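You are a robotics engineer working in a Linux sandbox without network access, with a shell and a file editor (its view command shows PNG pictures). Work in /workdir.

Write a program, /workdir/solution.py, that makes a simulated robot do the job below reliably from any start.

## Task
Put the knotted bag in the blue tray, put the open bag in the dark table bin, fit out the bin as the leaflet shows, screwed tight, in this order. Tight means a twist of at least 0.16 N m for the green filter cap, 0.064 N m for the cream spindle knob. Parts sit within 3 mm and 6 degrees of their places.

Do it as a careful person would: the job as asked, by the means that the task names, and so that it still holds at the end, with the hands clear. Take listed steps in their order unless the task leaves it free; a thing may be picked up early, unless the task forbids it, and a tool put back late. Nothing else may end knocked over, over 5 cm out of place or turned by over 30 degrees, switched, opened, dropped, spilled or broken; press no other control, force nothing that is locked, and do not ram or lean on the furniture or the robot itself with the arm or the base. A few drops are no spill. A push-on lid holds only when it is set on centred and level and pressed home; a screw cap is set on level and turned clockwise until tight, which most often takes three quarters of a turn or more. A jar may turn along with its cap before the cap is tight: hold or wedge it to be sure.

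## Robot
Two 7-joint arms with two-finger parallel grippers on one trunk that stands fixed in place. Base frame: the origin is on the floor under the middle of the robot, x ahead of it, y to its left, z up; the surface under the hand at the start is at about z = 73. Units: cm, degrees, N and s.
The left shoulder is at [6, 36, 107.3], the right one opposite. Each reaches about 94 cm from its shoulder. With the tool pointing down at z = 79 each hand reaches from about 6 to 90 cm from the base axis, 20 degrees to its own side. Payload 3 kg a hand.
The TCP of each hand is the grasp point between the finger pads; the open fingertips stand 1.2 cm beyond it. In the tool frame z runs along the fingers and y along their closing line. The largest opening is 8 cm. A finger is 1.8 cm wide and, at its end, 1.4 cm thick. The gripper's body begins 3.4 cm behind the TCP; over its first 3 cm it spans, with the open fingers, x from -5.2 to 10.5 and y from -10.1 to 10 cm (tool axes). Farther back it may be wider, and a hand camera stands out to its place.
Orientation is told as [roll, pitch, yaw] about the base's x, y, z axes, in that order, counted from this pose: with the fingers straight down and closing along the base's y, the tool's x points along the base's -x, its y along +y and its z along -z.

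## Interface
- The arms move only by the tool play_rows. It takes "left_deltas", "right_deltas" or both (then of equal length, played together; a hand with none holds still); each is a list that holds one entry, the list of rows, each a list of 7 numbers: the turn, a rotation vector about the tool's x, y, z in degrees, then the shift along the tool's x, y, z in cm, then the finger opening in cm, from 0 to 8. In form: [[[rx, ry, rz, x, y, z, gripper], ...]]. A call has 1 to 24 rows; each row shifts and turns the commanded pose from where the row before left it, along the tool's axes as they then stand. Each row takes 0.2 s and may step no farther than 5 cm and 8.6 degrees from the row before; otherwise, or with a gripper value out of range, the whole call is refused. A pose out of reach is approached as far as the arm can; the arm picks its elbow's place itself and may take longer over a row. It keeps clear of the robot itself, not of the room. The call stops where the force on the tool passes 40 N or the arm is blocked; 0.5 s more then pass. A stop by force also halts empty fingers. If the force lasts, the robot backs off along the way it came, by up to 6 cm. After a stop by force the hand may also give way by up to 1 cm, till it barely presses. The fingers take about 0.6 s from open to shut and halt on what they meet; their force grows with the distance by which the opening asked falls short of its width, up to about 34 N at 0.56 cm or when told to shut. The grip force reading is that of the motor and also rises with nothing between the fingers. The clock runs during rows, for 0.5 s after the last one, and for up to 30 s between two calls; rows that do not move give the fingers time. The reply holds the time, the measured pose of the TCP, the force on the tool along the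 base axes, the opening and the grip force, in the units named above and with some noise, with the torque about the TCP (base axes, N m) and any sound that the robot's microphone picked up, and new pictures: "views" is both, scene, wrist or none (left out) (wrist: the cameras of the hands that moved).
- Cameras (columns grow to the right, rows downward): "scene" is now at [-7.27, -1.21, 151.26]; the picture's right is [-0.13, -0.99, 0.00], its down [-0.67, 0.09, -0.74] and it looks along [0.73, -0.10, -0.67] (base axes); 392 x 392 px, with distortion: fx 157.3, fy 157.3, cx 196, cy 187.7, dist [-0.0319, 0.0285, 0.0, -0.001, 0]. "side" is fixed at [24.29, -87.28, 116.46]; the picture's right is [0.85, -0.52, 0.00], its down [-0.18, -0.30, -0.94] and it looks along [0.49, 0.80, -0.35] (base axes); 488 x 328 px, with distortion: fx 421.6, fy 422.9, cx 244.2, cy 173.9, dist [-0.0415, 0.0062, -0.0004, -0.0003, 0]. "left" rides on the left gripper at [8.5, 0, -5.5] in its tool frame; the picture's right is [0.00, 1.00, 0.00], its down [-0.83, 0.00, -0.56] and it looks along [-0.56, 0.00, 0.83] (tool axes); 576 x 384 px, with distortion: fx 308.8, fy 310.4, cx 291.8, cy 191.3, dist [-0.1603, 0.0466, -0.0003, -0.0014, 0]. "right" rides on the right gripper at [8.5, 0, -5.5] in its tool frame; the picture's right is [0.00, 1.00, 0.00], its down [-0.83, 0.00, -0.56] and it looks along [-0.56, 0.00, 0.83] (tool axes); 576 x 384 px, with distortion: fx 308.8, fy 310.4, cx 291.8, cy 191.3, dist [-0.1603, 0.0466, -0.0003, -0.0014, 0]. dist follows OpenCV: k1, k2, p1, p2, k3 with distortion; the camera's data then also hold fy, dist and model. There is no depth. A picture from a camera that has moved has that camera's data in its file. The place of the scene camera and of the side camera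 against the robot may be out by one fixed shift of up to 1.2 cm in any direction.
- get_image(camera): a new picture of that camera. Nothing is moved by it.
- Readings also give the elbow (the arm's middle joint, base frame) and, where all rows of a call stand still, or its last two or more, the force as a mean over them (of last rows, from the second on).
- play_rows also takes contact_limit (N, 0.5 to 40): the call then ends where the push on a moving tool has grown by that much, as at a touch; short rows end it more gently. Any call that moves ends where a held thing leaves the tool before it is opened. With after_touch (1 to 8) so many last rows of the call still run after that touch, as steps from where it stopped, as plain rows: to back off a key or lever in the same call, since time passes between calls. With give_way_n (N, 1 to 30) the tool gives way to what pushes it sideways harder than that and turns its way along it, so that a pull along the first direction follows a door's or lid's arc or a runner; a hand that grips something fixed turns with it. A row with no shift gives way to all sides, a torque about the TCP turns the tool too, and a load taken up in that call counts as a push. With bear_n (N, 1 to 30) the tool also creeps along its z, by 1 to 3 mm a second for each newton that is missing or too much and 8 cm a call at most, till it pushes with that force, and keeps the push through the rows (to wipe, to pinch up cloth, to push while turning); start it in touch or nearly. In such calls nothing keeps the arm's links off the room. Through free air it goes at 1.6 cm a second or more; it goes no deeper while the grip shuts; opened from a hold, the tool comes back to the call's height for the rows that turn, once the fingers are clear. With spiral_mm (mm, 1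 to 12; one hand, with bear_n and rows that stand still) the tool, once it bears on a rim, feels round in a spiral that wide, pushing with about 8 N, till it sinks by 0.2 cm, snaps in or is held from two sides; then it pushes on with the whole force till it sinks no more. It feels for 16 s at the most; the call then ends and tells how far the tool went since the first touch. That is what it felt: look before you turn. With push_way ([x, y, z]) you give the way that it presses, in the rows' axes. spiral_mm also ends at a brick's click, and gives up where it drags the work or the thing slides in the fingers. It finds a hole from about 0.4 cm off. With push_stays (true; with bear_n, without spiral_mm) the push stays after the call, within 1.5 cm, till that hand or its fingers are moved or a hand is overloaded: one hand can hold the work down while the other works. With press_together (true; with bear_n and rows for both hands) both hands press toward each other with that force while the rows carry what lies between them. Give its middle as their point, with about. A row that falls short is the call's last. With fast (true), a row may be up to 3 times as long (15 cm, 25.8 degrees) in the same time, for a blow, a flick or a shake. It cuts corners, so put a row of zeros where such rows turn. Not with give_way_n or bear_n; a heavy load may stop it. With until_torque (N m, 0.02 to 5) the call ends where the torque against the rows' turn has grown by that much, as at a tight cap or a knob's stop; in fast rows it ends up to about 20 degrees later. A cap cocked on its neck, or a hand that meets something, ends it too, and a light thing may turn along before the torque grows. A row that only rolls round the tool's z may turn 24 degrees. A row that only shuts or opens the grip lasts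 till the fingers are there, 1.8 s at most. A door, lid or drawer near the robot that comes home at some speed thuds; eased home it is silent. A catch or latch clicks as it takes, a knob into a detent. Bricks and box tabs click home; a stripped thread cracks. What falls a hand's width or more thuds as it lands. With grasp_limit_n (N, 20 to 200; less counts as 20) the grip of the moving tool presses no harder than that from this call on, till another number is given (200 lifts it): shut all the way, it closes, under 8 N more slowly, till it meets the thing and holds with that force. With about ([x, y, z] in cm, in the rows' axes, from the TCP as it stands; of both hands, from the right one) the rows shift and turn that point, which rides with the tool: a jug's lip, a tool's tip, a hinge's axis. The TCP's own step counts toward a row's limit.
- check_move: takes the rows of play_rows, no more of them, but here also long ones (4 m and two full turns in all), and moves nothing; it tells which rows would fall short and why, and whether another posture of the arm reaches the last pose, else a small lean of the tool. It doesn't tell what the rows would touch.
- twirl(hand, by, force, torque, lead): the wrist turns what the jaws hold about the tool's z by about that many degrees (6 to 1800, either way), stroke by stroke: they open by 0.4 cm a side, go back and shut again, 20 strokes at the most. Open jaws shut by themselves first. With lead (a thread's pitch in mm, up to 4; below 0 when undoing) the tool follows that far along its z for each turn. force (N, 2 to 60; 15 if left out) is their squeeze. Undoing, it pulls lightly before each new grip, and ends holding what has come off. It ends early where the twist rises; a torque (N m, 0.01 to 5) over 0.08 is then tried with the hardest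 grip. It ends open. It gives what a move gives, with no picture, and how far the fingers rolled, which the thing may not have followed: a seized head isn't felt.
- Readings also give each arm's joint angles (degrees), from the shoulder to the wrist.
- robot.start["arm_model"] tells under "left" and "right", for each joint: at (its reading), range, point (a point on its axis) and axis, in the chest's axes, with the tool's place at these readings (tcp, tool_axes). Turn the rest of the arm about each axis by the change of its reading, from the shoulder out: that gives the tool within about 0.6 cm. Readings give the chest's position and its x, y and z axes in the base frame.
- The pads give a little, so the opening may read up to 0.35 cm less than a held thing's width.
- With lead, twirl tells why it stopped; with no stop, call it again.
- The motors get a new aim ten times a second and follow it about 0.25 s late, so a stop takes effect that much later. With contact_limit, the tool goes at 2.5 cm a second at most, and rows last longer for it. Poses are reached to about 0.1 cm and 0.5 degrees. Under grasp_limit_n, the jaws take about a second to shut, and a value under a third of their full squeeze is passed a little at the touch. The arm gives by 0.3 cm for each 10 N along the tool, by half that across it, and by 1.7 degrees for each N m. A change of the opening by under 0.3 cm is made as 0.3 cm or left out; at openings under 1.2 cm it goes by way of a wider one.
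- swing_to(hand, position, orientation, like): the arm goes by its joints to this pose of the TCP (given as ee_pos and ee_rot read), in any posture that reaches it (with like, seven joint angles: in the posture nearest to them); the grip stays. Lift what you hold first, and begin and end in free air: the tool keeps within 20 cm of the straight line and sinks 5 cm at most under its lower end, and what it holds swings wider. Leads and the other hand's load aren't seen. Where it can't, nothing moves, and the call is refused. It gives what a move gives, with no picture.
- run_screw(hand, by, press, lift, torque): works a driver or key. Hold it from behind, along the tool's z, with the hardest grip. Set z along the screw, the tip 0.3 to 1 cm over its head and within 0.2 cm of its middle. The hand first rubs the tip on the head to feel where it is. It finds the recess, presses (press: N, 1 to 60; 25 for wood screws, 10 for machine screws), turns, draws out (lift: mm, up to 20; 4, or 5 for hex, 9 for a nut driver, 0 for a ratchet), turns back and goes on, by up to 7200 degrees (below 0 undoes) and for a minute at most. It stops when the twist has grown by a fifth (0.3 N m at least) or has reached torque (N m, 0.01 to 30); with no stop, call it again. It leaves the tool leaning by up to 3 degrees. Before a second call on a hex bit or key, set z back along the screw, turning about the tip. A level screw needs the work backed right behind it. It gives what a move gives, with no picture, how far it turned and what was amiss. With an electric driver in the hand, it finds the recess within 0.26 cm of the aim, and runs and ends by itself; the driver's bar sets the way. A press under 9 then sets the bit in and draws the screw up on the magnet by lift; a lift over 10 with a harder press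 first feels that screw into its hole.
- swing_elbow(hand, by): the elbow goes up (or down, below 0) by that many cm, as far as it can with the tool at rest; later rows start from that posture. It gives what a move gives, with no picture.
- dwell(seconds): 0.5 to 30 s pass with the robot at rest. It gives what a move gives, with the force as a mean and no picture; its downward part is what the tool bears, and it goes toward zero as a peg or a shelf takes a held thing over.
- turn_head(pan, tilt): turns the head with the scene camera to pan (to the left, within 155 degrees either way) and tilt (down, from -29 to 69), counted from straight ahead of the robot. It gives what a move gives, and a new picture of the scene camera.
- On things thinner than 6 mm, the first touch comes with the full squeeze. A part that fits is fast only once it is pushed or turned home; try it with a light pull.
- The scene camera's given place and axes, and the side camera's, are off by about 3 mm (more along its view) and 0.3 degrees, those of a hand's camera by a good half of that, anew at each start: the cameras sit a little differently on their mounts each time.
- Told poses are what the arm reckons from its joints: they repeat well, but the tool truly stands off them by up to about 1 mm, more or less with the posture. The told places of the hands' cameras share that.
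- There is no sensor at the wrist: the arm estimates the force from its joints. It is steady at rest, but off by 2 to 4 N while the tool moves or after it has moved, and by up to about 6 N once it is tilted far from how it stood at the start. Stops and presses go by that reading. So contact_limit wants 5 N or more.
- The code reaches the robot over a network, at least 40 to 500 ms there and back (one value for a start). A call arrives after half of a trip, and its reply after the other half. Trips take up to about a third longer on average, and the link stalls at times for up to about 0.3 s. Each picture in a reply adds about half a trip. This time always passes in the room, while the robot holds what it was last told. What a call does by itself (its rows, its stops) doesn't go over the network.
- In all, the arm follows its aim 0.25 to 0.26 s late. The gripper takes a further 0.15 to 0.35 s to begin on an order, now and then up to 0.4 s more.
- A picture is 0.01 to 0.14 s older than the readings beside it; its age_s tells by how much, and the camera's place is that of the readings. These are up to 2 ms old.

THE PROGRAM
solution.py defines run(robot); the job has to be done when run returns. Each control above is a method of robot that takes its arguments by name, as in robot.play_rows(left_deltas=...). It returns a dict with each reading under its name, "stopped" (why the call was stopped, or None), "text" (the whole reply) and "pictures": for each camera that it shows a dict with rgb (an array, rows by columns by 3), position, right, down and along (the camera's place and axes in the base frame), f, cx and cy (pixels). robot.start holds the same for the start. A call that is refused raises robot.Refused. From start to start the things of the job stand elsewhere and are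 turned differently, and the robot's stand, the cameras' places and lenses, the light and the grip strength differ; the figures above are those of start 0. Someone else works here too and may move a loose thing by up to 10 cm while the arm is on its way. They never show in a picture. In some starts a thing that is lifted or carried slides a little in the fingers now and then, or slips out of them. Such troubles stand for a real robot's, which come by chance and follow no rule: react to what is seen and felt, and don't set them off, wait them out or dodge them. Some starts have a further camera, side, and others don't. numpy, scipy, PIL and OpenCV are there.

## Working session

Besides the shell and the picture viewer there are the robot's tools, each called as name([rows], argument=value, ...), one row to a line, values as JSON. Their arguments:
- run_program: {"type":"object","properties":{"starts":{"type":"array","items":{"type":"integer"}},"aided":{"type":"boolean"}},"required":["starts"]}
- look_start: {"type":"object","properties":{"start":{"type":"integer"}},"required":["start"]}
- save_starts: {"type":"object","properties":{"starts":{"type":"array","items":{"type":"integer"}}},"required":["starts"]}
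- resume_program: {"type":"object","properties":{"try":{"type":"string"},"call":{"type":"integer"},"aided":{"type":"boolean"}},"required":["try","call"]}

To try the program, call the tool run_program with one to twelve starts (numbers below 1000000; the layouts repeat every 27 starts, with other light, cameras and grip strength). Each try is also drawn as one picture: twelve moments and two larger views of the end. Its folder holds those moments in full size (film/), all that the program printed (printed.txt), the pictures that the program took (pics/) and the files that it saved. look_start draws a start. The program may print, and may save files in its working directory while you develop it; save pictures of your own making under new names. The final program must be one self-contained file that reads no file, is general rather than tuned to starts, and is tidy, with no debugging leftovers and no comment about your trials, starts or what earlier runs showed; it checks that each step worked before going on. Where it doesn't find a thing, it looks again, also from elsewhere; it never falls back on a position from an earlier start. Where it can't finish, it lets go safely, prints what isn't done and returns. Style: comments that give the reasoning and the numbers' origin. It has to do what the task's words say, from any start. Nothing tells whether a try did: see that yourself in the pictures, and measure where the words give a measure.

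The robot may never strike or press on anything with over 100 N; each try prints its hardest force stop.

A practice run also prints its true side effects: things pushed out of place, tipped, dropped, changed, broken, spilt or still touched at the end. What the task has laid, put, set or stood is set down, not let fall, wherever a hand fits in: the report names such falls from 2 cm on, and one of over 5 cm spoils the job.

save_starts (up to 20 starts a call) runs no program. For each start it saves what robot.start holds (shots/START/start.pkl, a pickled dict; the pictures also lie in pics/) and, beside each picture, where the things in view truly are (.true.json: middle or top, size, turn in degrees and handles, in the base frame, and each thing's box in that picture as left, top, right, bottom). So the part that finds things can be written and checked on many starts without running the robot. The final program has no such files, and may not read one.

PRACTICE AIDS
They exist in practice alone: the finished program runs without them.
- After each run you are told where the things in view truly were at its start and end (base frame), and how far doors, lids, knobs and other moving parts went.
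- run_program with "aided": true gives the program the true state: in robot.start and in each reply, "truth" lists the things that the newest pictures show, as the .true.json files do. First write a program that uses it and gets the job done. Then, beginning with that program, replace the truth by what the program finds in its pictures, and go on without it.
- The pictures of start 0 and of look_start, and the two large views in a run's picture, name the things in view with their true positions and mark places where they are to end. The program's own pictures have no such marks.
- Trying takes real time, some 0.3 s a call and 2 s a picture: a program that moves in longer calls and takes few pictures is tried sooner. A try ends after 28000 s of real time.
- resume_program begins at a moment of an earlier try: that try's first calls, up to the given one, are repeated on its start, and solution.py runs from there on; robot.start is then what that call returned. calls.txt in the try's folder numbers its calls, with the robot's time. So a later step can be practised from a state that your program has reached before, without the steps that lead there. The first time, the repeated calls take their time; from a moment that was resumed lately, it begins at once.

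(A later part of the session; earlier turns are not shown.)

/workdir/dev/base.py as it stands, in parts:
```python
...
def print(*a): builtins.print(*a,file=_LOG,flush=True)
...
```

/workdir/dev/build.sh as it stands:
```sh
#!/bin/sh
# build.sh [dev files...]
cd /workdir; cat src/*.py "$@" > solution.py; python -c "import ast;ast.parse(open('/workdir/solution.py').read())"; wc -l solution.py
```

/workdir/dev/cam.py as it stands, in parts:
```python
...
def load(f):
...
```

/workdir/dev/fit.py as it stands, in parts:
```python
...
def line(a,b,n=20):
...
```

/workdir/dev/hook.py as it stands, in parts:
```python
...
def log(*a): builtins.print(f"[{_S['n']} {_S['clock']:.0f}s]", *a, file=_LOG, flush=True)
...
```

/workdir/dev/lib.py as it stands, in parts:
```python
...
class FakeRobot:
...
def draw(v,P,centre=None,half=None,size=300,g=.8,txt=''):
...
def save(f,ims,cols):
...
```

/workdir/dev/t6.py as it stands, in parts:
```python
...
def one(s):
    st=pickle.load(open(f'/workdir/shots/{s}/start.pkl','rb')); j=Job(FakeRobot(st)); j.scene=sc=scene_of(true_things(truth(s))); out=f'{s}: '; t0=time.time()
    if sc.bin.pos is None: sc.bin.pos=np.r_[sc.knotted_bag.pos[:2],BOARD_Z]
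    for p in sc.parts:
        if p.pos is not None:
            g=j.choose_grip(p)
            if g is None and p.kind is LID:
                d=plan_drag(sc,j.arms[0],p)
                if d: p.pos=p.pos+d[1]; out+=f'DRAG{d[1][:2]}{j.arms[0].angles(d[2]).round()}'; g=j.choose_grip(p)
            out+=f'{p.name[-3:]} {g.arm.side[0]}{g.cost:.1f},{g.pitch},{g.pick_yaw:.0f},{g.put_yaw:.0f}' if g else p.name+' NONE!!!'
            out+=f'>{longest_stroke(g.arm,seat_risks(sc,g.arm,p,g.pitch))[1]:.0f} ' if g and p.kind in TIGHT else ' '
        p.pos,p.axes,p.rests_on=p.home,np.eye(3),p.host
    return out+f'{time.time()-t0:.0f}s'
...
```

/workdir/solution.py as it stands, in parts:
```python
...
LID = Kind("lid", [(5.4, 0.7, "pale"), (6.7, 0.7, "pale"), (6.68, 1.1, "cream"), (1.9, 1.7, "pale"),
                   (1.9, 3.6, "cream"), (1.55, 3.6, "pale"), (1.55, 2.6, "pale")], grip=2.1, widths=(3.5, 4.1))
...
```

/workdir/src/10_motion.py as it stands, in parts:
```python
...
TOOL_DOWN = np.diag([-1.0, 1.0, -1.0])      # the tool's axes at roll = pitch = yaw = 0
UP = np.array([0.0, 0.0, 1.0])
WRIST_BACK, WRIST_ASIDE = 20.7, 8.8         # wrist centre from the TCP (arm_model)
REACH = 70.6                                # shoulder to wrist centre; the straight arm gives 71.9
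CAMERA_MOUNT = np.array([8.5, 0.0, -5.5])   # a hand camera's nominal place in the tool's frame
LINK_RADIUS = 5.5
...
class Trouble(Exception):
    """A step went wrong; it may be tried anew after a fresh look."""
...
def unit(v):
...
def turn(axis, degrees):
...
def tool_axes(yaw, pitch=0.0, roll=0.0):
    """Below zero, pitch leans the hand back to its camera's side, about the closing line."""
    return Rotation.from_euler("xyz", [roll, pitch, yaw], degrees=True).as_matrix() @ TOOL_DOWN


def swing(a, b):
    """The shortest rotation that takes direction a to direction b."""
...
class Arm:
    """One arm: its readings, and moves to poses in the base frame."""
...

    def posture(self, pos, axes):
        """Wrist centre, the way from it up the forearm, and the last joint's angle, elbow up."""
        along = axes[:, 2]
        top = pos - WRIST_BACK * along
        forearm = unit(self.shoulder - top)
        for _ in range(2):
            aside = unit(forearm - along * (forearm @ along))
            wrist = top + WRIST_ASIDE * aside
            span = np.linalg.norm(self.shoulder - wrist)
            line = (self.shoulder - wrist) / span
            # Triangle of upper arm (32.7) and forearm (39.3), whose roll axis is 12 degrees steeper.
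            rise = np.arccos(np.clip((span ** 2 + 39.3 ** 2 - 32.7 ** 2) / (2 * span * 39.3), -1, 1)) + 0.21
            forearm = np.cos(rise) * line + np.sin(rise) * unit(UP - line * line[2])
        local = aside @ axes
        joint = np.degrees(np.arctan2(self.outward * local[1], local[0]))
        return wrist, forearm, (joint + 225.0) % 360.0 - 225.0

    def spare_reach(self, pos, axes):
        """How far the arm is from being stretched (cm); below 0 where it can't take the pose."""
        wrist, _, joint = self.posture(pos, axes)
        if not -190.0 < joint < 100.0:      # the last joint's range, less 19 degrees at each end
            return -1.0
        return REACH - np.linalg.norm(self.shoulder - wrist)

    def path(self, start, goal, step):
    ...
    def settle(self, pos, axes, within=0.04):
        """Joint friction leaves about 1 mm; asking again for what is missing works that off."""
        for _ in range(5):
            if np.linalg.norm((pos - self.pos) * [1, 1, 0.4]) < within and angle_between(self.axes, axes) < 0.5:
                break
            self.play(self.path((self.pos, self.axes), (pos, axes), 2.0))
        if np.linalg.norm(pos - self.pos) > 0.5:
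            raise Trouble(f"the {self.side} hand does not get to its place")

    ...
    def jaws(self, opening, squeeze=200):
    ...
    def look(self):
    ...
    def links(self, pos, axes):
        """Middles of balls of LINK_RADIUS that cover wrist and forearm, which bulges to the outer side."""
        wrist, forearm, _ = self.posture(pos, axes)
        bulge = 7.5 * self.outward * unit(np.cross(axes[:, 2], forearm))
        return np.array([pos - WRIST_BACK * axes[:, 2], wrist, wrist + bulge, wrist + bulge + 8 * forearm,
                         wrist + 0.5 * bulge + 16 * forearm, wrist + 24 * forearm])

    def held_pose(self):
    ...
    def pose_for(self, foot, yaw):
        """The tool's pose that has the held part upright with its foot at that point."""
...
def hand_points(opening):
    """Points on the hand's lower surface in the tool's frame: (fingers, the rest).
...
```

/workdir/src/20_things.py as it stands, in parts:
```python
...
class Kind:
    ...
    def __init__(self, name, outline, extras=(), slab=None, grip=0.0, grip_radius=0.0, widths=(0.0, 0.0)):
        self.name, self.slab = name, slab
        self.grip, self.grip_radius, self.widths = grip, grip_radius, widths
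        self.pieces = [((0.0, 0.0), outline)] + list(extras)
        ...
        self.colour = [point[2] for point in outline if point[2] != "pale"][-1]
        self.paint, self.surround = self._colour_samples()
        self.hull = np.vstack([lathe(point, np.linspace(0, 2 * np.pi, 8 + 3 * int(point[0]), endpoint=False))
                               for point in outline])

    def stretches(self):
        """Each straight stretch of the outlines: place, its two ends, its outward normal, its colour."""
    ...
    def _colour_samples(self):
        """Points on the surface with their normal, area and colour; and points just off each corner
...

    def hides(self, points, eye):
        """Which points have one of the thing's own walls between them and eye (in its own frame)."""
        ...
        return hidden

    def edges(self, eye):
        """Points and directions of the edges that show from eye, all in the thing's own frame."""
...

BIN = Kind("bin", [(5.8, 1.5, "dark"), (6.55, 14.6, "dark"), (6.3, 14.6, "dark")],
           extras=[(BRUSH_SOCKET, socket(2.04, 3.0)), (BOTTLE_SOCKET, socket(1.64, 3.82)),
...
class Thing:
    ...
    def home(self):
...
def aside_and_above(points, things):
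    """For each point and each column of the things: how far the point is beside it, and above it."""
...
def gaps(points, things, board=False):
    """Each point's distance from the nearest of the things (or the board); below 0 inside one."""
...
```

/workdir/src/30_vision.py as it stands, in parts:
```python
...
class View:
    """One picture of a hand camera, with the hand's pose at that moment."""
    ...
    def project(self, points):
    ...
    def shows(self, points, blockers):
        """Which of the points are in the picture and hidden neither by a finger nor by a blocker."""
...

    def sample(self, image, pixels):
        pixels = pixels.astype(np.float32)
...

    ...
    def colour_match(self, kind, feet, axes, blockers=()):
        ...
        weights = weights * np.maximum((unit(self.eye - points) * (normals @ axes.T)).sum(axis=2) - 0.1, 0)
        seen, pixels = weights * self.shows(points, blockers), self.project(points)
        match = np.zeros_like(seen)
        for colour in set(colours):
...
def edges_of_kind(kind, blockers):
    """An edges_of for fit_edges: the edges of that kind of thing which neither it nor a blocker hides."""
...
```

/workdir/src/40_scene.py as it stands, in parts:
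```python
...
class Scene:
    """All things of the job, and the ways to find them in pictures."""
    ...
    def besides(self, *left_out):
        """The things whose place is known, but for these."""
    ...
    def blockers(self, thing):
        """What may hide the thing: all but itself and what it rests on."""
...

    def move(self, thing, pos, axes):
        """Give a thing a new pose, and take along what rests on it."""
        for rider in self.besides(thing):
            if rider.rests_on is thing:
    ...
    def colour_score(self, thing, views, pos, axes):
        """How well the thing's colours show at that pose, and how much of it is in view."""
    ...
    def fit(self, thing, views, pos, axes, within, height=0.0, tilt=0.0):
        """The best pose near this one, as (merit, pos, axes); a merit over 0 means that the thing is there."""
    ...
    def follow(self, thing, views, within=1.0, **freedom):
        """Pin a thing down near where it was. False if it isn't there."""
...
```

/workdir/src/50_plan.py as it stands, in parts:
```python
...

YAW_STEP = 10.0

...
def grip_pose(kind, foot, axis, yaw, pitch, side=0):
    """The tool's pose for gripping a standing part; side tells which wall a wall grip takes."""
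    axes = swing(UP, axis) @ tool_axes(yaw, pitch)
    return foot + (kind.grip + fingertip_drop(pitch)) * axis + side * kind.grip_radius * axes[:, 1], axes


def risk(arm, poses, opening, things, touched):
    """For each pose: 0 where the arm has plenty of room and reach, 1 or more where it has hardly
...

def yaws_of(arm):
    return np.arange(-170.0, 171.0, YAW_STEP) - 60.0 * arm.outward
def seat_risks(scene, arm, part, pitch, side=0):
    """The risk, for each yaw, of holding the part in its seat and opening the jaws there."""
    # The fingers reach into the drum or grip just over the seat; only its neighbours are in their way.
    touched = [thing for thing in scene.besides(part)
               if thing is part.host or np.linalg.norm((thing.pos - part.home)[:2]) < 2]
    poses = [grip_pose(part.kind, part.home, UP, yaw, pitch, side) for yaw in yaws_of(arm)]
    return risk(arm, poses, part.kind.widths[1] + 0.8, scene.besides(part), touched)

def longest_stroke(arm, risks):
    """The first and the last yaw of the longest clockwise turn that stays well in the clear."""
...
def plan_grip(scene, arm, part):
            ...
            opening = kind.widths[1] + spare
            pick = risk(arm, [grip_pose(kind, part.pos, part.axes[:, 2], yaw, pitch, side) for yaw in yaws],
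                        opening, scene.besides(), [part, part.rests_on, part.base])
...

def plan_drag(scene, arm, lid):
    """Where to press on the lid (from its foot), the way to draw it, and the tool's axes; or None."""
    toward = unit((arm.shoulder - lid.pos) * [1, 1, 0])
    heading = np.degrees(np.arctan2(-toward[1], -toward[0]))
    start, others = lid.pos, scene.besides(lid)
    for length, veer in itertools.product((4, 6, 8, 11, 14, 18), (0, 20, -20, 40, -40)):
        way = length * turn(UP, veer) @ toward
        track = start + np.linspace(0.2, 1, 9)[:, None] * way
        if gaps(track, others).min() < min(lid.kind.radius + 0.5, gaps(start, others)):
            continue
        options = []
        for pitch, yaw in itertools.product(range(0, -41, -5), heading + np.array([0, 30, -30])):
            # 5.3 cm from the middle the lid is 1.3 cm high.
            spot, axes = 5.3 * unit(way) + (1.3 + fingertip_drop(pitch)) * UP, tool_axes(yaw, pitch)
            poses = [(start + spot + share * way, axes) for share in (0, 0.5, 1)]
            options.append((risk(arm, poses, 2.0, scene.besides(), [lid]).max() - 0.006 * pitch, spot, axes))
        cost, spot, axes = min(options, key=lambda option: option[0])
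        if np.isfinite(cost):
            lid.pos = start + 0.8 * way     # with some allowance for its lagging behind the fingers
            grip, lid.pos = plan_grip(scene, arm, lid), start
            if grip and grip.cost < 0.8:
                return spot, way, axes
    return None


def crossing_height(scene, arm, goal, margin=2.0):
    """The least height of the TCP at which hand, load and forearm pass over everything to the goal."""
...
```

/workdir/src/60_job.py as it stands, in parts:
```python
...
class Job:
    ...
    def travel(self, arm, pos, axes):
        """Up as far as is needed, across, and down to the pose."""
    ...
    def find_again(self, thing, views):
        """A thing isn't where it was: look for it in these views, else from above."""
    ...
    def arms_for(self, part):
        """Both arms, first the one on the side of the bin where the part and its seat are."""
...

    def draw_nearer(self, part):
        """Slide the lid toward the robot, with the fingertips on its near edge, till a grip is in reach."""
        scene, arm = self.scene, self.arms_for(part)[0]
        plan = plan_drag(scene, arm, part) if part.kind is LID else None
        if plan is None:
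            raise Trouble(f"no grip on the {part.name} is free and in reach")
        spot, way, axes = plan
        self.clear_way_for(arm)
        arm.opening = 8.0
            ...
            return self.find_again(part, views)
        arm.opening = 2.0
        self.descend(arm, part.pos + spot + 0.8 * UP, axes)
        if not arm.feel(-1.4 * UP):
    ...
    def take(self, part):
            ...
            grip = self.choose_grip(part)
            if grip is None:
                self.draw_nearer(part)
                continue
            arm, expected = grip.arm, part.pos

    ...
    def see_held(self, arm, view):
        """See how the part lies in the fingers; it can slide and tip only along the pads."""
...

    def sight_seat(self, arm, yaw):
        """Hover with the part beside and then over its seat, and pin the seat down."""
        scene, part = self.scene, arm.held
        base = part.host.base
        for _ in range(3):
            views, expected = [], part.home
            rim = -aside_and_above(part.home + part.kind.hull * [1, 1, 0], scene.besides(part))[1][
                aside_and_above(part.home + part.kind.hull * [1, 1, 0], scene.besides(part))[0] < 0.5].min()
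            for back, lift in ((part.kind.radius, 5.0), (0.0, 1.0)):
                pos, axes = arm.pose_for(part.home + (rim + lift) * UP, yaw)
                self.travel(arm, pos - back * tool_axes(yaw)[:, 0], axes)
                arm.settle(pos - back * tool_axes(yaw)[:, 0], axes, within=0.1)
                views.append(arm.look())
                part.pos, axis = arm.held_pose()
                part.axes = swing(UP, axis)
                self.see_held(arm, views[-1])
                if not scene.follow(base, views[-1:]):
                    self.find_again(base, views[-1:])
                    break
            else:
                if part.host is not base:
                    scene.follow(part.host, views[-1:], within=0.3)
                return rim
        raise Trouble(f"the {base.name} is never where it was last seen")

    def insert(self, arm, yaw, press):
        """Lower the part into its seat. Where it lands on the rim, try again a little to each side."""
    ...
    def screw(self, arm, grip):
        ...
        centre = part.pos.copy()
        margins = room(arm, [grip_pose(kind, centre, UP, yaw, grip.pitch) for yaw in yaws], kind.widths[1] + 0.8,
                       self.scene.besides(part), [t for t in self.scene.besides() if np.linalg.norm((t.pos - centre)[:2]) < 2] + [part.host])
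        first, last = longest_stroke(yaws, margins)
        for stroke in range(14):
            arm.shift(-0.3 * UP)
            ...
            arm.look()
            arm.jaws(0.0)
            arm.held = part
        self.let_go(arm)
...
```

```bash
cd /workdir && python - <<'EOF'
p='src/50_plan.py'; s=open(p).read()
a=s.index("def plan_drag("); b=s.index("def crossing_height")
s=s[:a]+'''def plan_drag(scene, arm, lid):
    """Where to press on the lid (from its foot), the way to draw it, and the tool's axes; or None."""
    toward, lengths, drags = unit((arm.shoulder - lid.pos) * [1, 1, 0]), np.arange(0.0, 6.1, 1.5), []
    for veer, pitch in itertools.product((-40, -20, 0, 20, 40), range(-35, 31, 5)):
        way = turn(UP, veer) @ toward
        track = lid.pos + lengths[:, None] * way
        space = gaps(track, scene.besides(lid))
        track = track[np.minimum.accumulate(space) >= min(lid.kind.radius + 0.2, space[0])]
        options = []
        for yaw in yaws_of(arm):
            # The tips' lowest edge presses 5.2 cm from the middle: over the lid's foot, lest it tip.
            axes = tool_axes(yaw, pitch)
            options.append((5.2 * way + 1.3 * UP - axes @ [-0.9 * np.sign(pitch), 0, 0.95], axes))
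        risks = risk(arm, [(foot + spot, axes) for foot in track for spot, axes in options], 0.0, scene.besides(), [lid])
        risks = np.maximum.accumulate(risks.reshape(len(track), -1))
        for length, row in zip(lengths[1:], risks[1:]):
            if np.isfinite(row.min()):
                spot, axes = options[row.argmin()]
                drags.append((row.min() + 0.006 * abs(pitch) - 0.2 * length * (way @ toward), spot, length * way, axes))
    return min(drags, key=lambda drag: drag[0])[1:] if drags else None


'''+s[b:]
s=s.replace('''    # The fingers reach into the drum or grip just over the seat; only its neighbours are in their way.
    touched = [thing for thing in scene.besides(part)
               if thing is part.host or np.linalg.norm((thing.pos - part.home)[:2]) < 2]
''','''    # The fingers reach into the drum or pass closely over what lies under the part.
    touched = [thing for thing in scene.besides(part)
               if thing is part.host or thing.pos[2] + thing.kind.height < part.home[2] + part.kind.grip]
''')
s=s.replace("YAW_STEP = 10.0","YAW_STEP = 5.0")
open(p,'w').write(s)
p='src/10_motion.py'; s=open(p).read()
s=s.replace("REACH = 70.6","REACH = 71.1")
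s=s.replace('''    def posture(self, pos, axes):
        """Wrist centre, the way from it up the forearm, and the last joint's angle, elbow up."""
        along = axes[:, 2]
        top = pos - WRIST_BACK * along
        forearm = unit(self.shoulder - top)
        for _ in range(2):
            aside = unit(forearm - along * (forearm @ along))
            wrist = top + WRIST_ASIDE * aside
            span = np.linalg.norm(self.shoulder - wrist)
''','''    def posture(self, pos, axes):
        """For one pose or many: wrist centre, the way from it up the forearm, the last joint's angle."""
        along = axes[..., 2]
        top = pos - WRIST_BACK * along
        forearm = unit(self.shoulder - top)
        for _ in range(2):
            aside = unit(forearm - along * (forearm * along).sum(axis=-1, keepdims=True))
            wrist = top + WRIST_ASIDE * aside
            span = np.linalg.norm(self.shoulder - wrist, axis=-1, keepdims=True)
''')
s=s.replace('''unit(UP - line * line[2])
        local = aside @ axes
        joint = np.degrees(np.arctan2(self.outward * local[1], local[0]))
''','''unit(UP - line * line[..., 2:])
        x, y, _ = np.einsum("...i,...ij->j...", aside, axes)
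        joint = np.degrees(np.arctan2(self.outward * y, x))
''')
s=s.replace('''        if not -190.0 < joint < 100.0:      # the last joint's range, less 19 degrees at each end
            return -1.0
        return REACH - np.linalg.norm(self.shoulder - wrist)
''','''        in_range = (-190.0 < joint) & (joint < 100.0)       # the last joint's, less 19 degrees at each end
        return np.where(in_range, REACH - np.linalg.norm(self.shoulder - wrist, axis=-1), -1.0)
''')
s=s.replace('''unit(np.cross(axes[:, 2], forearm))
        return np.array([pos - WRIST_BACK * axes[:, 2], wrist, wrist + bulge, wrist + bulge + 8 * forearm,
                         wrist + 0.5 * bulge + 16 * forearm, wrist + 24 * forearm])''','''unit(np.cross(axes[..., 2], forearm))
        return np.stack([pos - WRIST_BACK * axes[..., 2], wrist, wrist + bulge, wrist + bulge + 8 * forearm,
                         wrist + 0.5 * bulge + 16 * forearm, wrist + 24 * forearm], axis=-2)''')
s=s.replace('''    return Rotation.from_euler("xyz", [roll, pitch, yaw], degrees=True).as_matrix() @ TOOL_DOWN''',
'''    angles = np.stack(np.broadcast_arrays(roll, pitch, yaw), axis=-1)
    return Rotation.from_euler("xyz", angles, degrees=True).as_matrix() @ TOOL_DOWN''')
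open(p,'w').write(s)

p='src/50_plan.py'; s=open(p).read()
s=s.replace("side * kind.grip_radius * axes[:, 1], axes","side * kind.grip_radius * axes[..., 1], axes")
a=s.index("def risk("); b=s.index("def yaws_of")
s=s[:a]+'''def risk(arm, pos, axes, opening, things, touched):
    """For each of many poses: 0 where the arm has plenty of room and reach, 1 or more where it has
    hardly any, infinite where it won't do. The fingers may meet the touched things."""
    spare = arm.spare_reach(pos, axes)
    risks, reached = np.full(spare.shape, np.inf), spare >= 0
    pos, axes = pos[reached], axes[reached]
    fingers, body = (pos[:, None] + points @ axes.transpose(0, 2, 1) for points in hand_points(round(opening, 1)))
    margins = np.array([0.2 + 0.7 * spare[reached],
                        1.5 * (gaps(fingers, [thing for thing in things if thing not in touched]).min(axis=1) - 0.1),
                        gaps(body, things, board=True).min(axis=1) - 0.3,
                        gaps(arm.links(pos, axes), things, board=True).min(axis=1) - LINK_RADIUS - 0.3])
    risks[reached] = np.where(margins < 0, np.inf, np.exp(-np.abs(margins) / 0.5)).sum(axis=0)
    return risks


'''+s[b:]
s=s.replace('''    poses = [grip_pose(part.kind, part.home, UP, yaw, pitch, side) for yaw in yaws_of(arm)]
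    return risk(arm, poses, ''','''    poses = grip_pose(part.kind, part.home, UP, yaws_of(arm), pitch, side)
    return risk(arm, *poses, ''')
s=s.replace("risk(arm, [grip_pose(kind, part.pos, part.axes[:, 2], yaw, pitch, side) for yaw in yaws],","risk(arm, *grip_pose(kind, part.pos, part.axes[:, 2], yaws, pitch, side),")
a=s.index("        options = []"); b=s.index("    return min(drags")
s=s[:a]+'''        # The tips' lowest edge presses 5.2 cm from the middle: over the lid's foot, lest it tip.
        axes = tool_axes(yaws_of(arm), pitch)
        spots, worst = 5.2 * way + 1.3 * UP - axes @ [-0.9 * np.sign(pitch), 0, 0.95], 0.0
        for length, foot in zip(lengths, track):
            worst = np.maximum(worst, risk(arm, foot + spots, axes, 0.0, scene.besides(), [lid]))
            best = worst.argmin()
            if length and np.isfinite(worst[best]):
                cost = worst[best] + 0.006 * abs(pitch) - 0.15 * length * (way @ toward)
                drags.append((cost, spots[best], length * way, axes[best]))
'''+s[b:]
open(p,'w').write(s)
p='src/60_job.py'; s=open(p).read()
s=s.replace('''    def draw_nearer(self, part):
        """Slide the lid toward the robot, with the fingertips on its near edge, till a grip is in reach."""
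        scene, arm = self.scene, self.arms_for(part)[0]
        plan = plan_drag(scene, arm, part) if part.kind is LID else None
        if plan is None:
            raise Trouble(f"no grip on the {part.name} is free and in reach")
        spot, way, axes = plan
''','''    def draw_nearer(self, arm, part, spot, way, axes):
        """Slide the lid toward the robot with the fingertips on its near side."""
        scene = self.scene
''')
s=s.replace('''            if grip is None:
                self.draw_nearer(part)
                continue
''','''            if kind is LID and (grip is None or grip.cost > 0.6):
                arm = self.arms_for(part)[0]
                if drag := plan_drag(scene, arm, part):
                    self.draw_nearer(arm, part, *drag)
                    continue
            if grip is None:
                raise Trouble(f"no grip on the {part.name} is free and in reach")
''').replace("        arm.opening = 2.0\n","        arm.jaws(0.0)\n").replace("        for _ in range(5):\n            grip","        for _ in range(8):\n            grip")
open(p,'w').write(s)
p='dev/t6.py'; s=open(p).read()
s=s.replace("            if g is None and p.kind is LID:\n","            for _ in range(5):\n              if p.kind is LID and (g is None or g.cost>.6):\n")
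open(p,'w').write(s)
EOF
cd dev; time python t6.py "[0,1,5,6,9,10,11,13,23,26]" 2>&1 | tail -30
```

```text
0: bag l0.4,-15,0,0 bag l0.7,0,35,35 ing l0.0,0,15,15 DRAG[-4.56  3.9 ][15. -5.  0.]lid l0.1,-10,30,5 ter r0.0,0,0,0 cap r0.3,0,135,135>-2 oll r0.3,-35,60,95 oll r0.6,-25,-35,75 nob r1.1,25,130,-40>-110 nob r1.4,-25,85,110>35 ush r0.1,0,80,80 tle r0.0,0,65,65 15s
1: bag l0.3,0,0,0 bag l0.7,0,-35,-35 ing l0.0,0,15,15 lid l0.1,-10,10,10 ter r0.1,-10,55,50 cap r0.4,-10,35,100>-35 oll r0.3,-35,95,95 oll r0.6,-25,-35,75 nob r1.1,-25,95,115>70 nob r0.8,-25,10,110>35 ush r0.1,0,0,75 tle r0.0,0,65,65 11s
5: bag l0.3,0,0,0 bag l0.7,0,35,35 ing l0.3,5,-130,-130 DRAG[-2.6  1.5][ 30. -10.   0.]lid l0.5,-20,25,25 ter r0.2,-25,30,30 cap r0.7,-30,35,85>-20 oll r0.6,-30,60,75 oll r0.8,-25,-55,75 nob r2.8,-35,90,90>65 nob r1.3,30,80,-70>-110 ush r0.1,0,80,80 tle r0.1,-15,60,60 12s
6: bag l0.3,0,0,0 bag l0.7,0,35,35 ing l0.0,0,10,10 lid l0.3,-15,10,10 ter r0.2,5,75,155 cap r0.4,0,120,145>8 oll r0.3,-35,95,95 oll r0.7,-25,50,75 nob r1.0,30,-70,-55>-110 nob r0.7,-25,110,110>35 ush r0.1,0,80,80 tle r0.0,0,65,65 12s
9: bag l0.4,-15,-5,-5 bag l0.7,0,45,45 ing l0.1,0,-125,-125 DRAG[-2.42  1.78][ 30. -20.   0.]DRAG[-1.44  0.41][ 40. -10.  -0.]DRAG[-5.98 -0.45][-90.   0.   0.]DRAG[-1.5  -0.07][-80.  10.   0.]lid l0.5,30,-225,-210 ter r0.1,-10,-25,-5 cap r0.4,-5,40,95>-40 oll r0.4,-35,60,90 oll r0.8,-25,-60,75 nob r1.5,-25,90,100>70 nob r0.8,-25,20,110>35 ush r0.1,0,80,80 tle r0.1,0,65,65 26s
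10: bag l0.3,0,0,0 bag l0.7,0,35,35 ing l0.0,0,55,55 lid l0.3,-15,10,10 ter r0.0,-5,0,0 cap r0.4,-5,-25,120>-20 oll r0.3,-35,95,95 oll r1.0,-25,90,75 nob r1.0,-25,20,120>70 nob r1.2,-30,80,110>30 ush r0.1,0,45,75 tle r0.0,0,65,65 11s
11: bag l0.4,-15,-5,-5 bag l0.7,0,45,45 ing l0.4,0,50,50 DRAG[-2.42  1.78][ 30. -20.   0.]DRAG[-1.44  0.41][ 40. -10.  -0.]DRAG[-5.98 -0.45][-90.   0.   0.]DRAG[-1.5  -0.07][-80.  10.   0.]lid l0.5,30,-225,-210 ter r0.3,20,45,155 cap r0.4,-5,50,90>-40 oll r0.4,-35,90,90 oll r0.4,-30,-35,75 nob r1.6,-25,55,100>70 nob r0.7,-25,95,110>35 ush r0.2,-15,5,65 tle r0.1,-5,65,65 25s
13: bag l0.3,0,0,0 bag l0.7,0,35,35 ing l0.0,0,40,40 lid l0.3,-15,10,10 ter r0.1,-5,45,45 cap r0.3,0,140,145>8 oll r0.3,-35,90,95 oll r0.7,-25,150,75 nob r1.3,25,40,-55>-105 nob r0.7,-25,110,110>35 ush r0.1,0,80,80 tle r0.0,0,65,65 12s
23: bag l0.3,0,0,0 bag l0.7,0,35,35 ing l0.0,0,15,15 lid l0.4,-20,15,15 ter r0.1,0,-35,-35 cap r0.4,0,-35,140>2 oll r0.3,-35,95,95 oll r0.6,-25,-50,75 nob r0.8,25,-65,-45>-110 nob r1.3,25,70,-70>-110 ush r0.1,0,60,75 tle r0.0,0,65,65 13s
26: bag l0.3,0,0,0 bag l0.7,0,35,35 ing l0.2,5,-120,-120 DRAG[-2.6  1.5][ 30. -10.   0.]lid l0.5,-20,25,25 ter r0.2,-25,35,35 cap r0.8,-20,-20,65>-5 oll r0.6,-40,60,85 oll r0.4,-30,-45,75 nob r2.8,-35,90,90>65 nob r0.8,-25,40,110>35 ush r0.1,0,55,75 tle r0.1,-15,60,60 11s
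real	1m25.138s
user	1m58.285s
sys	0m29.274s
```

```bash
cd /workdir
python - <<'EOF'
p='/workdir/src/60_job.py'; s=open(p).read()
a=s.index("        margins = room("); b=s.index("        for stroke in range(14)")
s=s[:a]+"        first, last = longest_stroke(arm, seat_risks(self.scene, arm, part, grip.pitch))\n"+s[b:]
open(p,'w').write(s)
EOF
dev/build.sh dev/hook.py
```

```text
1244 solution.py
```

run_program(starts=[0], aided=true)

```text
start 0: the program crashed; ended at 61 s after 29 calls; force stops 0; side effects: none; picture: runs/009_start0/film.png
truly, at the start (base frame, cm): knotted bag middle [73.1, -6.5, 83.8], turned -90.0 degrees; carry tray top [65.6, 22.2, 74.3], turned -90.0 degrees; open bag middle [65.6, 8.0, 78.6]; green rim ring middle [81.9, 28.6, 75.0], turned -84.0 degrees; cream bin lid middle [85.1, 6.3, 75.7], turned -90.0 degrees; charcoal filter middle [60.9, -24.8, 75.0], turned 73.0 degrees; small bag roll middle [75.6, -30.0, 77.0], turned -90.0 degrees; small bag roll middle [75.6, -38.0, 77.0], turned -90.0 degrees; round wooden brush middle [62.9, -50.0, 77.7], turned 50.0 degrees; small scent bottle middle [74.6, -46.0, 78.8], turned -90.0 degrees; green filter cap middle [62.6, -38.0, 75.2], turned -90.0 degrees; cream spindle knob middle [85.0, -24.3, 74.8], turned 111.0 degrees; cream spindle knob middle [81.7, -49.4, 74.8], turned -124.0 degrees; blue tray middle [65.6, 22.2, 75.6], turned -90.0 degrees; dark table bin middle [73.1, -12.0, 81.2], turned -90.0 degrees; beige work board middle [74.1, -11.5, 73.4], turned -90.0 degrees
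truly, at the end (base frame, cm): knotted bag middle [73.1, -6.5, 83.8], turned -90.0 degrees; carry tray top [65.6, 22.2, 74.3], turned -90.0 degrees; open bag middle [65.6, 8.0, 78.6]; dark table bin top [73.1, -6.5, 75.5], turned -90.0 degrees; green rim ring middle [81.9, 28.6, 75.0], turned -84.0 degrees; cream bin lid middle [85.1, 6.3, 75.7], turned -90.0 degrees; charcoal filter middle [60.9, -24.8, 75.0], turned 73.0 degrees; small bag roll middle [75.6, -30.0, 77.0], turned -90.0 degrees; small bag roll middle [75.6, -38.0, 77.0], turned -90.0 degrees; round wooden brush middle [62.9, -50.0, 77.7], turned 50.0 degrees; small scent bottle middle [74.6, -46.0, 78.8], turned -90.0 degrees; green filter cap middle [62.6, -38.0, 75.2], turned -90.0 degrees; cream spindle knob middle [85.0, -24.3, 74.8], turned 111.0 degrees; cream spindle knob middle [81.7, -49.4, 74.8], turned -124.0 degrees; dark table bin middle [73.1, -12.0, 81.2], turned -90.0 degrees; beige work board middle [74.1, -11.5, 73.4], turned -90.0 degrees
Traceback (most recent call last):
  File "solution.py", line 1239, in run
    _run(_Spy(robot))
    ~~~~^^^^^^^^^^^^^
  File "solution.py", line 1177, in run
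    Job(robot).run()
    ~~~~~~~~~~~~~~^^
  File "solution.py", line 1173, in run
    self.fit(part)
    ~~~~~~~~^^^^^^
  File "solution.py", line 1214, in g
    t0 = time.process_time(); r = f(*a, **k); _S['dt'] = time.process_time() - t0
                                  ~^^^^^^^^^
  File "solution.py", line 1147, in fit
    grip = self.take(part)
  File "solution.py", line 1027, in take
    raise Trouble(f"the {part.name} is never where it was last seen")
<run_path>.Trouble: the knotted bag is never where it was last seen
```

```bash
cd /workdir && cat > dev/lg.sh <<'EOF'
# lg.sh RUN [from-call to-call] ; with a range also the single calls
if [ -n "$2" ]; then awk -v a=$2 -v b=$3 '{n=substr($1,2)+0} n>=a&&n<=b' $1/log.txt; else grep -v '\]     \. ' $1/log.txt; fi | sed 's/np.float64//g; s/array//g; s/, /,/g; s/  */ /g; s/\[ /[/g; s/ \]/]/g; s/\([ \[,-]\)0\./\1./g' | cut -c1-${W:-200}
EOF
chmod +x dev/lg.sh; dev/lg.sh runs/009_start0 | awk '/ fit /{if($4$5==p)next; p=$4$5} !/ fit /{p=""} 1' | head -50; python dev/mont.py v/a.png 2 1.2 runs/009_start0/pics/01[2-6]*.png
```

```text
[0 0s] survey
[3 4s] calib left [-.09 .02 .11] .9479166666666666 [-.02 .11]
[5 7s] calib right [.06 .07 -.05] .8854166666666666 [.02 .11]
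[10 13s] fit bin 4 merit .25 edges .60 [73.21 -6.47 73.9] d [.21 -.47 .] axis [. . 1.] yaw .1 ERR [.11 .03 .] yaw -90.0 tilt 0
[10 13s] search bin True {} 3.9s
[10 13s] fit tray 4 merit .39 edges .54 [65.55 22.29 73.9] d [-.45 .29 .] axis [. . 1.] yaw .2 ERR [-.05 .09 .] yaw -90.0 tilt 0
[10 13s] search tray True {} .5s
[10 13s] fit open bag 4 merit .34 edges .31 [65.86 8.02 73.9] d [.86 .02 .] axis [. . 1.] yaw .0 ERR [.26 .02 .] yaw None tilt 
[10 13s] search open bag True {} .8s
[10 13s] fit lid 4 merit .33 edges .60 [85.09 6.44 73.9] d [.09 .44 .] axis [. . 1.] yaw .0 ERR [-.01 .14 .] yaw -90.0 tilt 0
[10 13s] search lid True {} 1.1s
[10 13s] fit rim ring 4 merit .59 edges .67 [81.92 28.62 73.9] d [-.08 -.38 .] axis [. . 1.] yaw .0 ERR [.02 .02 .] yaw -84.0 tilt 0
[10 13s] search rim ring True {} .9s
[10 13s] fit scent bottle 4 merit .73 edges .84 [74.73 -45.94 73.9] d [-.27 .06 .] axis [. . 1.] yaw .0 ERR [.13 .06 .] yaw -90.0 tilt 0
[10 13s] search scent bottle True {} .3s
[10 13s] fit brush 4 merit .37 edges .61 [63.04 -50. 73.9] d [.04 .5 .] axis [. . 1.] yaw .0 ERR [.14 -. .] yaw 50.0 tilt 0
[10 13s] search brush True {} 2.9s
[10 13s] fit bag roll 4 merit .68 edges .79 [75.7 -38. 73.9] d [-.3 . .] axis [. . 1.] yaw .0 ERR [.1 . .] yaw -90.0 tilt 0
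[10 13s] search bag roll True {} 1.0s
[10 13s] fit bag roll 4 merit .60 edges .74 [75.73 -29.97 73.9] d [-.27 .03 .] axis [. . 1.] yaw .0 ERR [.13 .03 .] yaw -90.0 tilt 0
[10 13s] search bag roll True {} .7s
[10 13s] fit filter cap 4 merit .82 edges .86 [62.79 -37.92 73.9] d [-.21 .08 .] axis [. . 1.] yaw .0 ERR [.19 .08 .] yaw -90.0 tilt 0
[10 13s] search filter cap True {} .2s
[10 13s] fit filter 4 merit 1.00 edges 1.00 [61.02 -24.68 73.9] d [.02 -.18 .] axis [. . 1.] yaw .0 ERR [.12 .12 .] yaw 73.0 tilt 0
[10 13s] search filter True {} 1.0s
[10 13s] fit spindle knob 4 merit .38 edges .51 [81.87 -49.39 73.9] d [-.13 .11 .] axis [. . 1.] yaw .0 ERR [.17 .01 .] yaw -124.0 tilt 0
[10 13s] search spindle knob True {} 1.0s
[10 13s] fit spindle knob 4 merit .34 edges .47 [85.66 -24.35 73.9] d [.16 .15 .] axis [. . 1.] yaw .0 ERR [.66 -.05 .] yaw 111.0 tilt 0
[10 13s] search spindle knob True {} 1.0s
[10 13s] STEP knotted bag
[10 13s] grip knotted bag left [.37,-15.0,.0,5.8,.0,.0] .7s
[13 37s] fit bin 1 merit -.26 edges .56 [73.1 -6.44 73.9] d [-.1 .03 .] axis [. . 1.] yaw .2 ERR [. .06 .] yaw -90.0 tilt 0
[13 37s] find_again knotted bag
[13 37s] grip knotted bag left [.37,-15.0,.0,5.8,.0,.0] .8s
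[15 40s] fit bin 1 merit -.28 edges .57 [73.07 -6.47 73.9] d [-.14 . .] axis [. . 1.] yaw .3 ERR [-.03 .03 .] yaw -90.0 tilt 0
[15 40s] find_again knotted bag
[15 40s] grip knotted bag left [.37,-15.0,.0,5.8,.0,.0] .8s
[17 43s] fit bin 1 merit -.04 edges .54 [73.1 -6.44 73.9] d [-.1 .03 .] axis [. . 1.] yaw .2 ERR [. .06 .] yaw -90.0 tilt 0
[17 43s] find_again knotted bag
[17 43s] grip knotted bag left [.37,-15.0,.0,5.8,.0,.0] .8s
[19 46s] fit bin 1 merit .05 edges .55 [73.09 -6.48 73.9] d [-.12 -.01 .] axis [. . 1.] yaw .3 ERR [-.01 .02 .] yaw -90.0 tilt 0
[21 49s] fit bin 2 merit -.01 edges .59 [73.09 -6.48 73.9] d [-. . .] axis [. . 1.] yaw .3 ERR [-.01 .02 .] yaw -90.0 tilt 0
[21 49s] find_again knotted bag
[21 49s] grip knotted bag left [.37,-15.0,.0,5.8,.0,.0] .8s
[23 53s] fit bin 1 merit -.03 edges .56 [73.07 -6.46 73.9] d [-.02 .02 .] axis [. . 1.] yaw .2 ERR [-.03 .04 .] yaw -90.0 tilt 0
[23 53s] find_again knotted bag
[23 53s] grip knotted bag left [.37,-15.0,.0,5.8,.0,.0] .6s
[25 56s] fit bin 1 merit -.02 edges .58 [73.08 -6.45 73.9] d [-.01 .04 .] axis [. . 1.] yaw .3 ERR [-.02 .05 .] yaw -90.0 tilt 0
[25 56s] find_again knotted bag
[25 56s] grip knotted bag left [.37,-15.0,.0,5.8,.0,.0] .8s
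```

View /workdir/v/a.png

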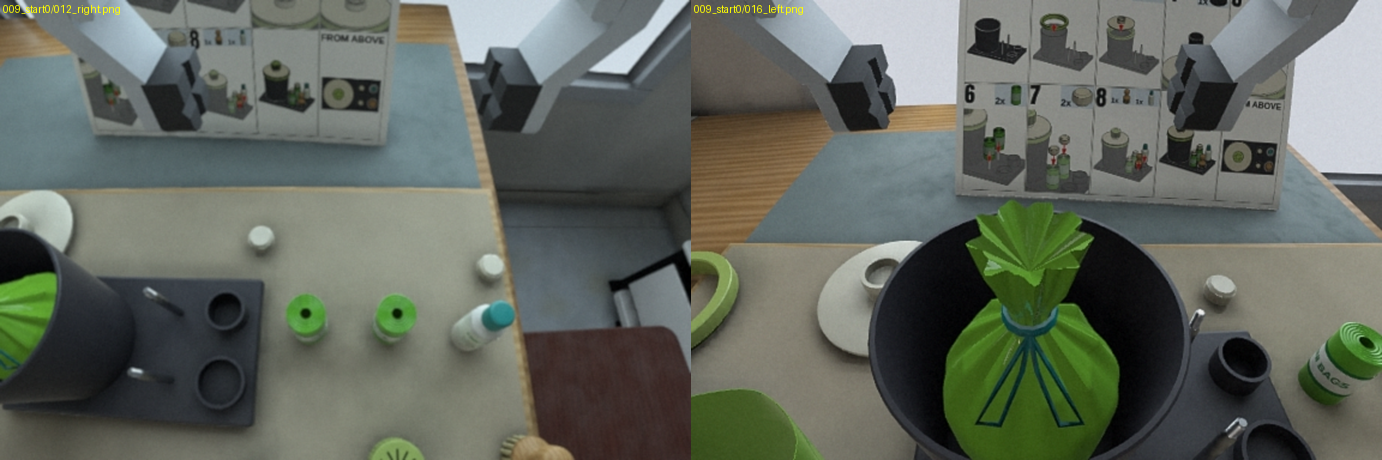

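```bash
cd /workdir && python - <<'EOF'
p='src/30_vision.py'; s=open(p).read()
s=s.replace('''        seen, pixels = weights * self.shows(points, blockers), self.project(points)
''','''        if len(feet) == 1:
            weights[0, kind.hides(kind.paint[0], (self.eye - feet[0]) @ axes)] = 0
        seen, pixels = weights * self.shows(points, blockers), self.project(points)
''')
open(p,'w').write(s)
p='src/20_things.py'; s=open(p).read()
s=s.replace('''(6.3, 14.6, "dark")],''','''(6.3, 14.6, "black"), (5.55, 1.6, "black"),
                   (0, 1.6, "dark")],''')
s=s.replace('''    "blue":''','''    "black": ((-3.5, -0.6), (-0.03, 0.2), (-0.23, 0.15)),
    "blue":''')
open(p,'w').write(s)
p='src/60_job.py'; s=open(p).read()
a=s.index("    def sight_seat("); b=s.index("    def insert(")
s=s[:a]+'''    def sight_seat(self, arm, yaw):
        """Hover with the part beside and then over its seat, and pin the seat down.

        Returns how far above the seat the rim is on which the part would land if it missed.
        """
        scene, part = self.scene, arm.held
        for _ in range(3):
            aside, above = aside_and_above(part.home, [thing for thing in scene.besides(part)
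                                                       if thing.base is part.host.base])
            rim = -above[aside < part.kind.radius].min()
            for back, lift in ((part.kind.radius, 5.0), (0.0, 1.0)):
                pos, axes = arm.pose_for(part.home + (rim + lift) * UP - back * tool_axes(yaw)[:, 0], yaw)
                self.travel(arm, pos, axes)
                view = arm.look()
                part.pos, axis = arm.held_pose()
                part.axes = swing(UP, axis)
                self.see_held(arm, view)
                if not scene.follow(part.host, [view], within=1.0 if back else 0.3) and back:
                    self.find_again(part.host.base, [view])
                    break
            else:
                return rim
        raise Trouble(f"the {part.host.name} is never where it was last seen")

'''+s[b:]
open(p,'w').write(s)
EOF
grep -n "blockers" src/*.py | cut -c1-150
```

```text
src/30_vision.py:45:    def shows(self, points, blockers):
src/30_vision.py:48:        if not blockers:
src/30_vision.py:53:        visible[visible] = (gaps(points[visible, None] + steps[..., None] * sight[:, None], blockers) > 0.1).all(axis=1)
src/30_vision.py:77:    def colour_match(self, kind, feet, axes, blockers=()):
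src/30_vision.py:87:        seen, pixels = weights * self.shows(points, blockers), self.project(points)
src/30_vision.py:180:def edges_of_kind(kind, blockers):
src/30_vision.py:187:        keep = view.shows(points, blockers)
src/40_scene.py:27:    def blockers(self, thing):
src/40_scene.py:43:        scores, shares = np.hstack([view.colour_match(thing.kind, pos[None], axes, self.blockers(thing))
src/40_scene.py:54:        pos, axes, found = fit_edges(views, edges_of_kind(thing.kind, self.blockers(thing)), pos, axes, freedom, sweep)
```

```bash
cd /workdir && python - <<'EOF'
p='src/20_things.py'; s=open(p).read()
a=s.index("    def hides("); b=s.index("    def edges(")
s=s[:a]+'''    def hides(self, points, eye, swell=-0.03):
        """Which points have a face of the thing, moved out by swell, between them and eye (in its frame)."""
        place, a, b, normal = self.faces
        start, way = points[..., None, :] - place, unit(eye - points)[..., None, :]
        # Each face is a cone: outward * radius + upward * height = level. Solve for the line of sight.
        (outward, upward), level = normal.T, (normal * a).sum(axis=1) + swell
        rest, fall = level - upward * start[..., 2], upward * way[..., 2]
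        square = outward ** 2 * (way[..., :2] ** 2).sum(axis=-1) - fall ** 2 + 1e-12
        half = outward ** 2 * (start[..., :2] * way[..., :2]).sum(axis=-1) + rest * fall
        root = np.sqrt(np.maximum(half ** 2 - square * (outward ** 2 * (start[..., :2] ** 2).sum(axis=-1) - rest ** 2), 0))
        # Of the two crossings, this is the one where the face looks toward the eye.
        distance = (np.sign(outward) * root - half) / square
        met = start + distance[..., None] * way
        flat = np.stack([np.hypot(met[..., 0], met[..., 1]), met[..., 2]], axis=-1)
        length = np.linalg.norm(b - a, axis=1)
        along = ((flat - (a + b) / 2) * (b - a)).sum(axis=-1) / length
        on_face = (np.abs((flat * normal).sum(axis=-1) - level) < 1e-3) & (np.abs(along) < length / 2 + max(swell, 0))
        return (on_face & (distance > 0.15)).any(axis=-1)

'''+s[b:]
s=s.replace('''        self.paint, self.surround = self._colour_samples()
''','''        self.faces = [np.array(column) for column in zip(*itertools.chain(*self.stretches()))][:4]
        self.paint, self.surround = self._colour_samples()
''')
open(p,'w').write(s)
p='src/30_vision.py'; s=open(p).read()
a=s.index("        if not blockers:"); b=s.index("    def sample(")
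s=s[:a]+'''        for thing in blockers:
            local = (points[visible] - thing.pos) @ thing.axes
            visible[visible] = ~thing.kind.hides(local, (self.eye - thing.pos) @ thing.axes, swell=0.08)
        return visible

'''+s[b:]
open(p,'w').write(s)
p='src/40_scene.py'; s=open(p).read()
a=s.index("    def blockers("); b=s.index("    def move(")
s=s[:a]+s[b:]
s=s.replace("self.blockers(thing)","self.besides(thing)")
open(p,'w').write(s)
EOF
cat >> dev/lib.py <<'EOF'
class Rec:
    def __init__(s,run):
        d=pickle.load(open(f'/workdir/runs/{run}/views.pkl','rb')); s.R=FakeRobot(d['start']); s.rec=d['rec']
    def __iter__(s): return (s.get(r) for r in s.rec)
    def at(s,n): return s.get([r for r in s.rec if r['n']==n][0])
    def get(s,r):
        a=Arm(s.R,r['side']); a.pos,a.axes,a.width,a.mount,a.board_hue=r['pos'],r['axes'],r['width'],r['mount'],r['hue']
        sc=Scene()
        for t,(n,p,ax,on) in zip(sc.things,r['scene']): assert t.name==n; t.pos,t.axes,t.rests_on=p,ax,None if on is None else sc.things[on]
        part=None if r['step'] is None else sc.parts[r['step']]
        if r['held']:
            a.held,a.held_pos,a.held_axis=part,*r['held'][1:]; part.pos,ax=a.held_pose(); part.axes=swing(UP,ax)
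        return r,a,sc,part,View(r['pic'],a)
EOF
cd dev; cat > t9.py <<'EOF'
from lib import *
import time
R=Rec('009_start0'); ims=[]
for n in (13,21):
    r,a,sc,part,v=R.at(n); t=time.time()
    print(sc.fit(sc.bin,[v],sc.bin.pos,sc.bin.axes,1.)[:2],sc.colour_score(sc.bin,[v],sc.bin.pos,sc.bin.axes),time.time()-t)
    P=np.vstack([edges_of_kind(t.kind,sc.besides(t))(v,t.pos,t.axes)[0] for t in sc.things]); ims.append(draw(v,P,(288,192),290,760))
save('../v/a.png',ims,2)
EOF
python t9.py
```

```text
(np.float64(0.2746822771522939), array([73.14, -6.44, 73.9 ])) (np.float64(0.6844821030197957), np.float64(0.2994873737534225)) 0.2636446952819824
(np.float64(0.279455700425457), array([73.15, -6.48, 73.9 ])) (np.float64(0.5924462783020792), np.float64(0.37350799950388847)) 0.21182847023010254
```

View /workdir/v/a.png

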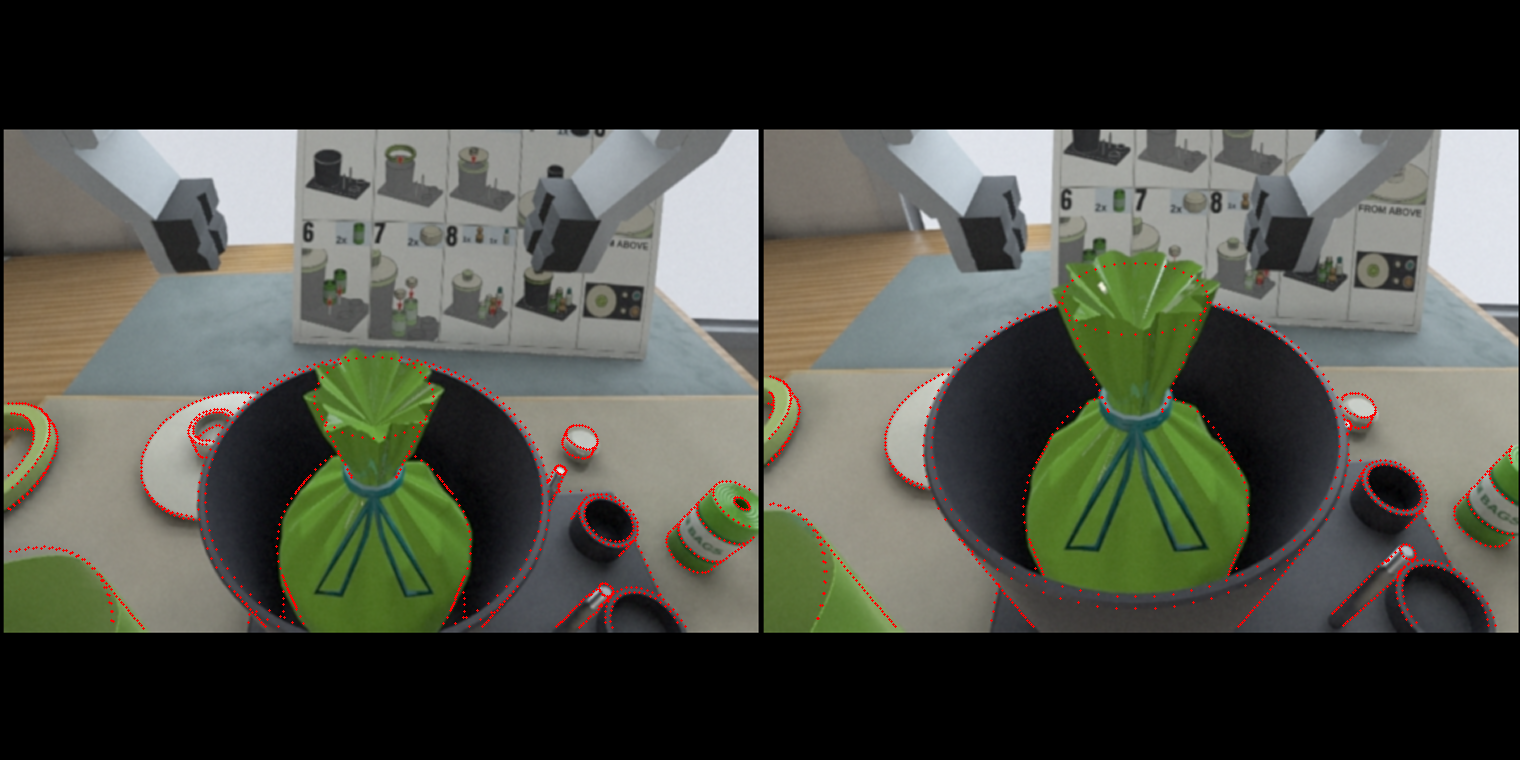

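```bash
cd /workdir && dev/build.sh dev/hook.py
```

```text
1243 solution.py
```

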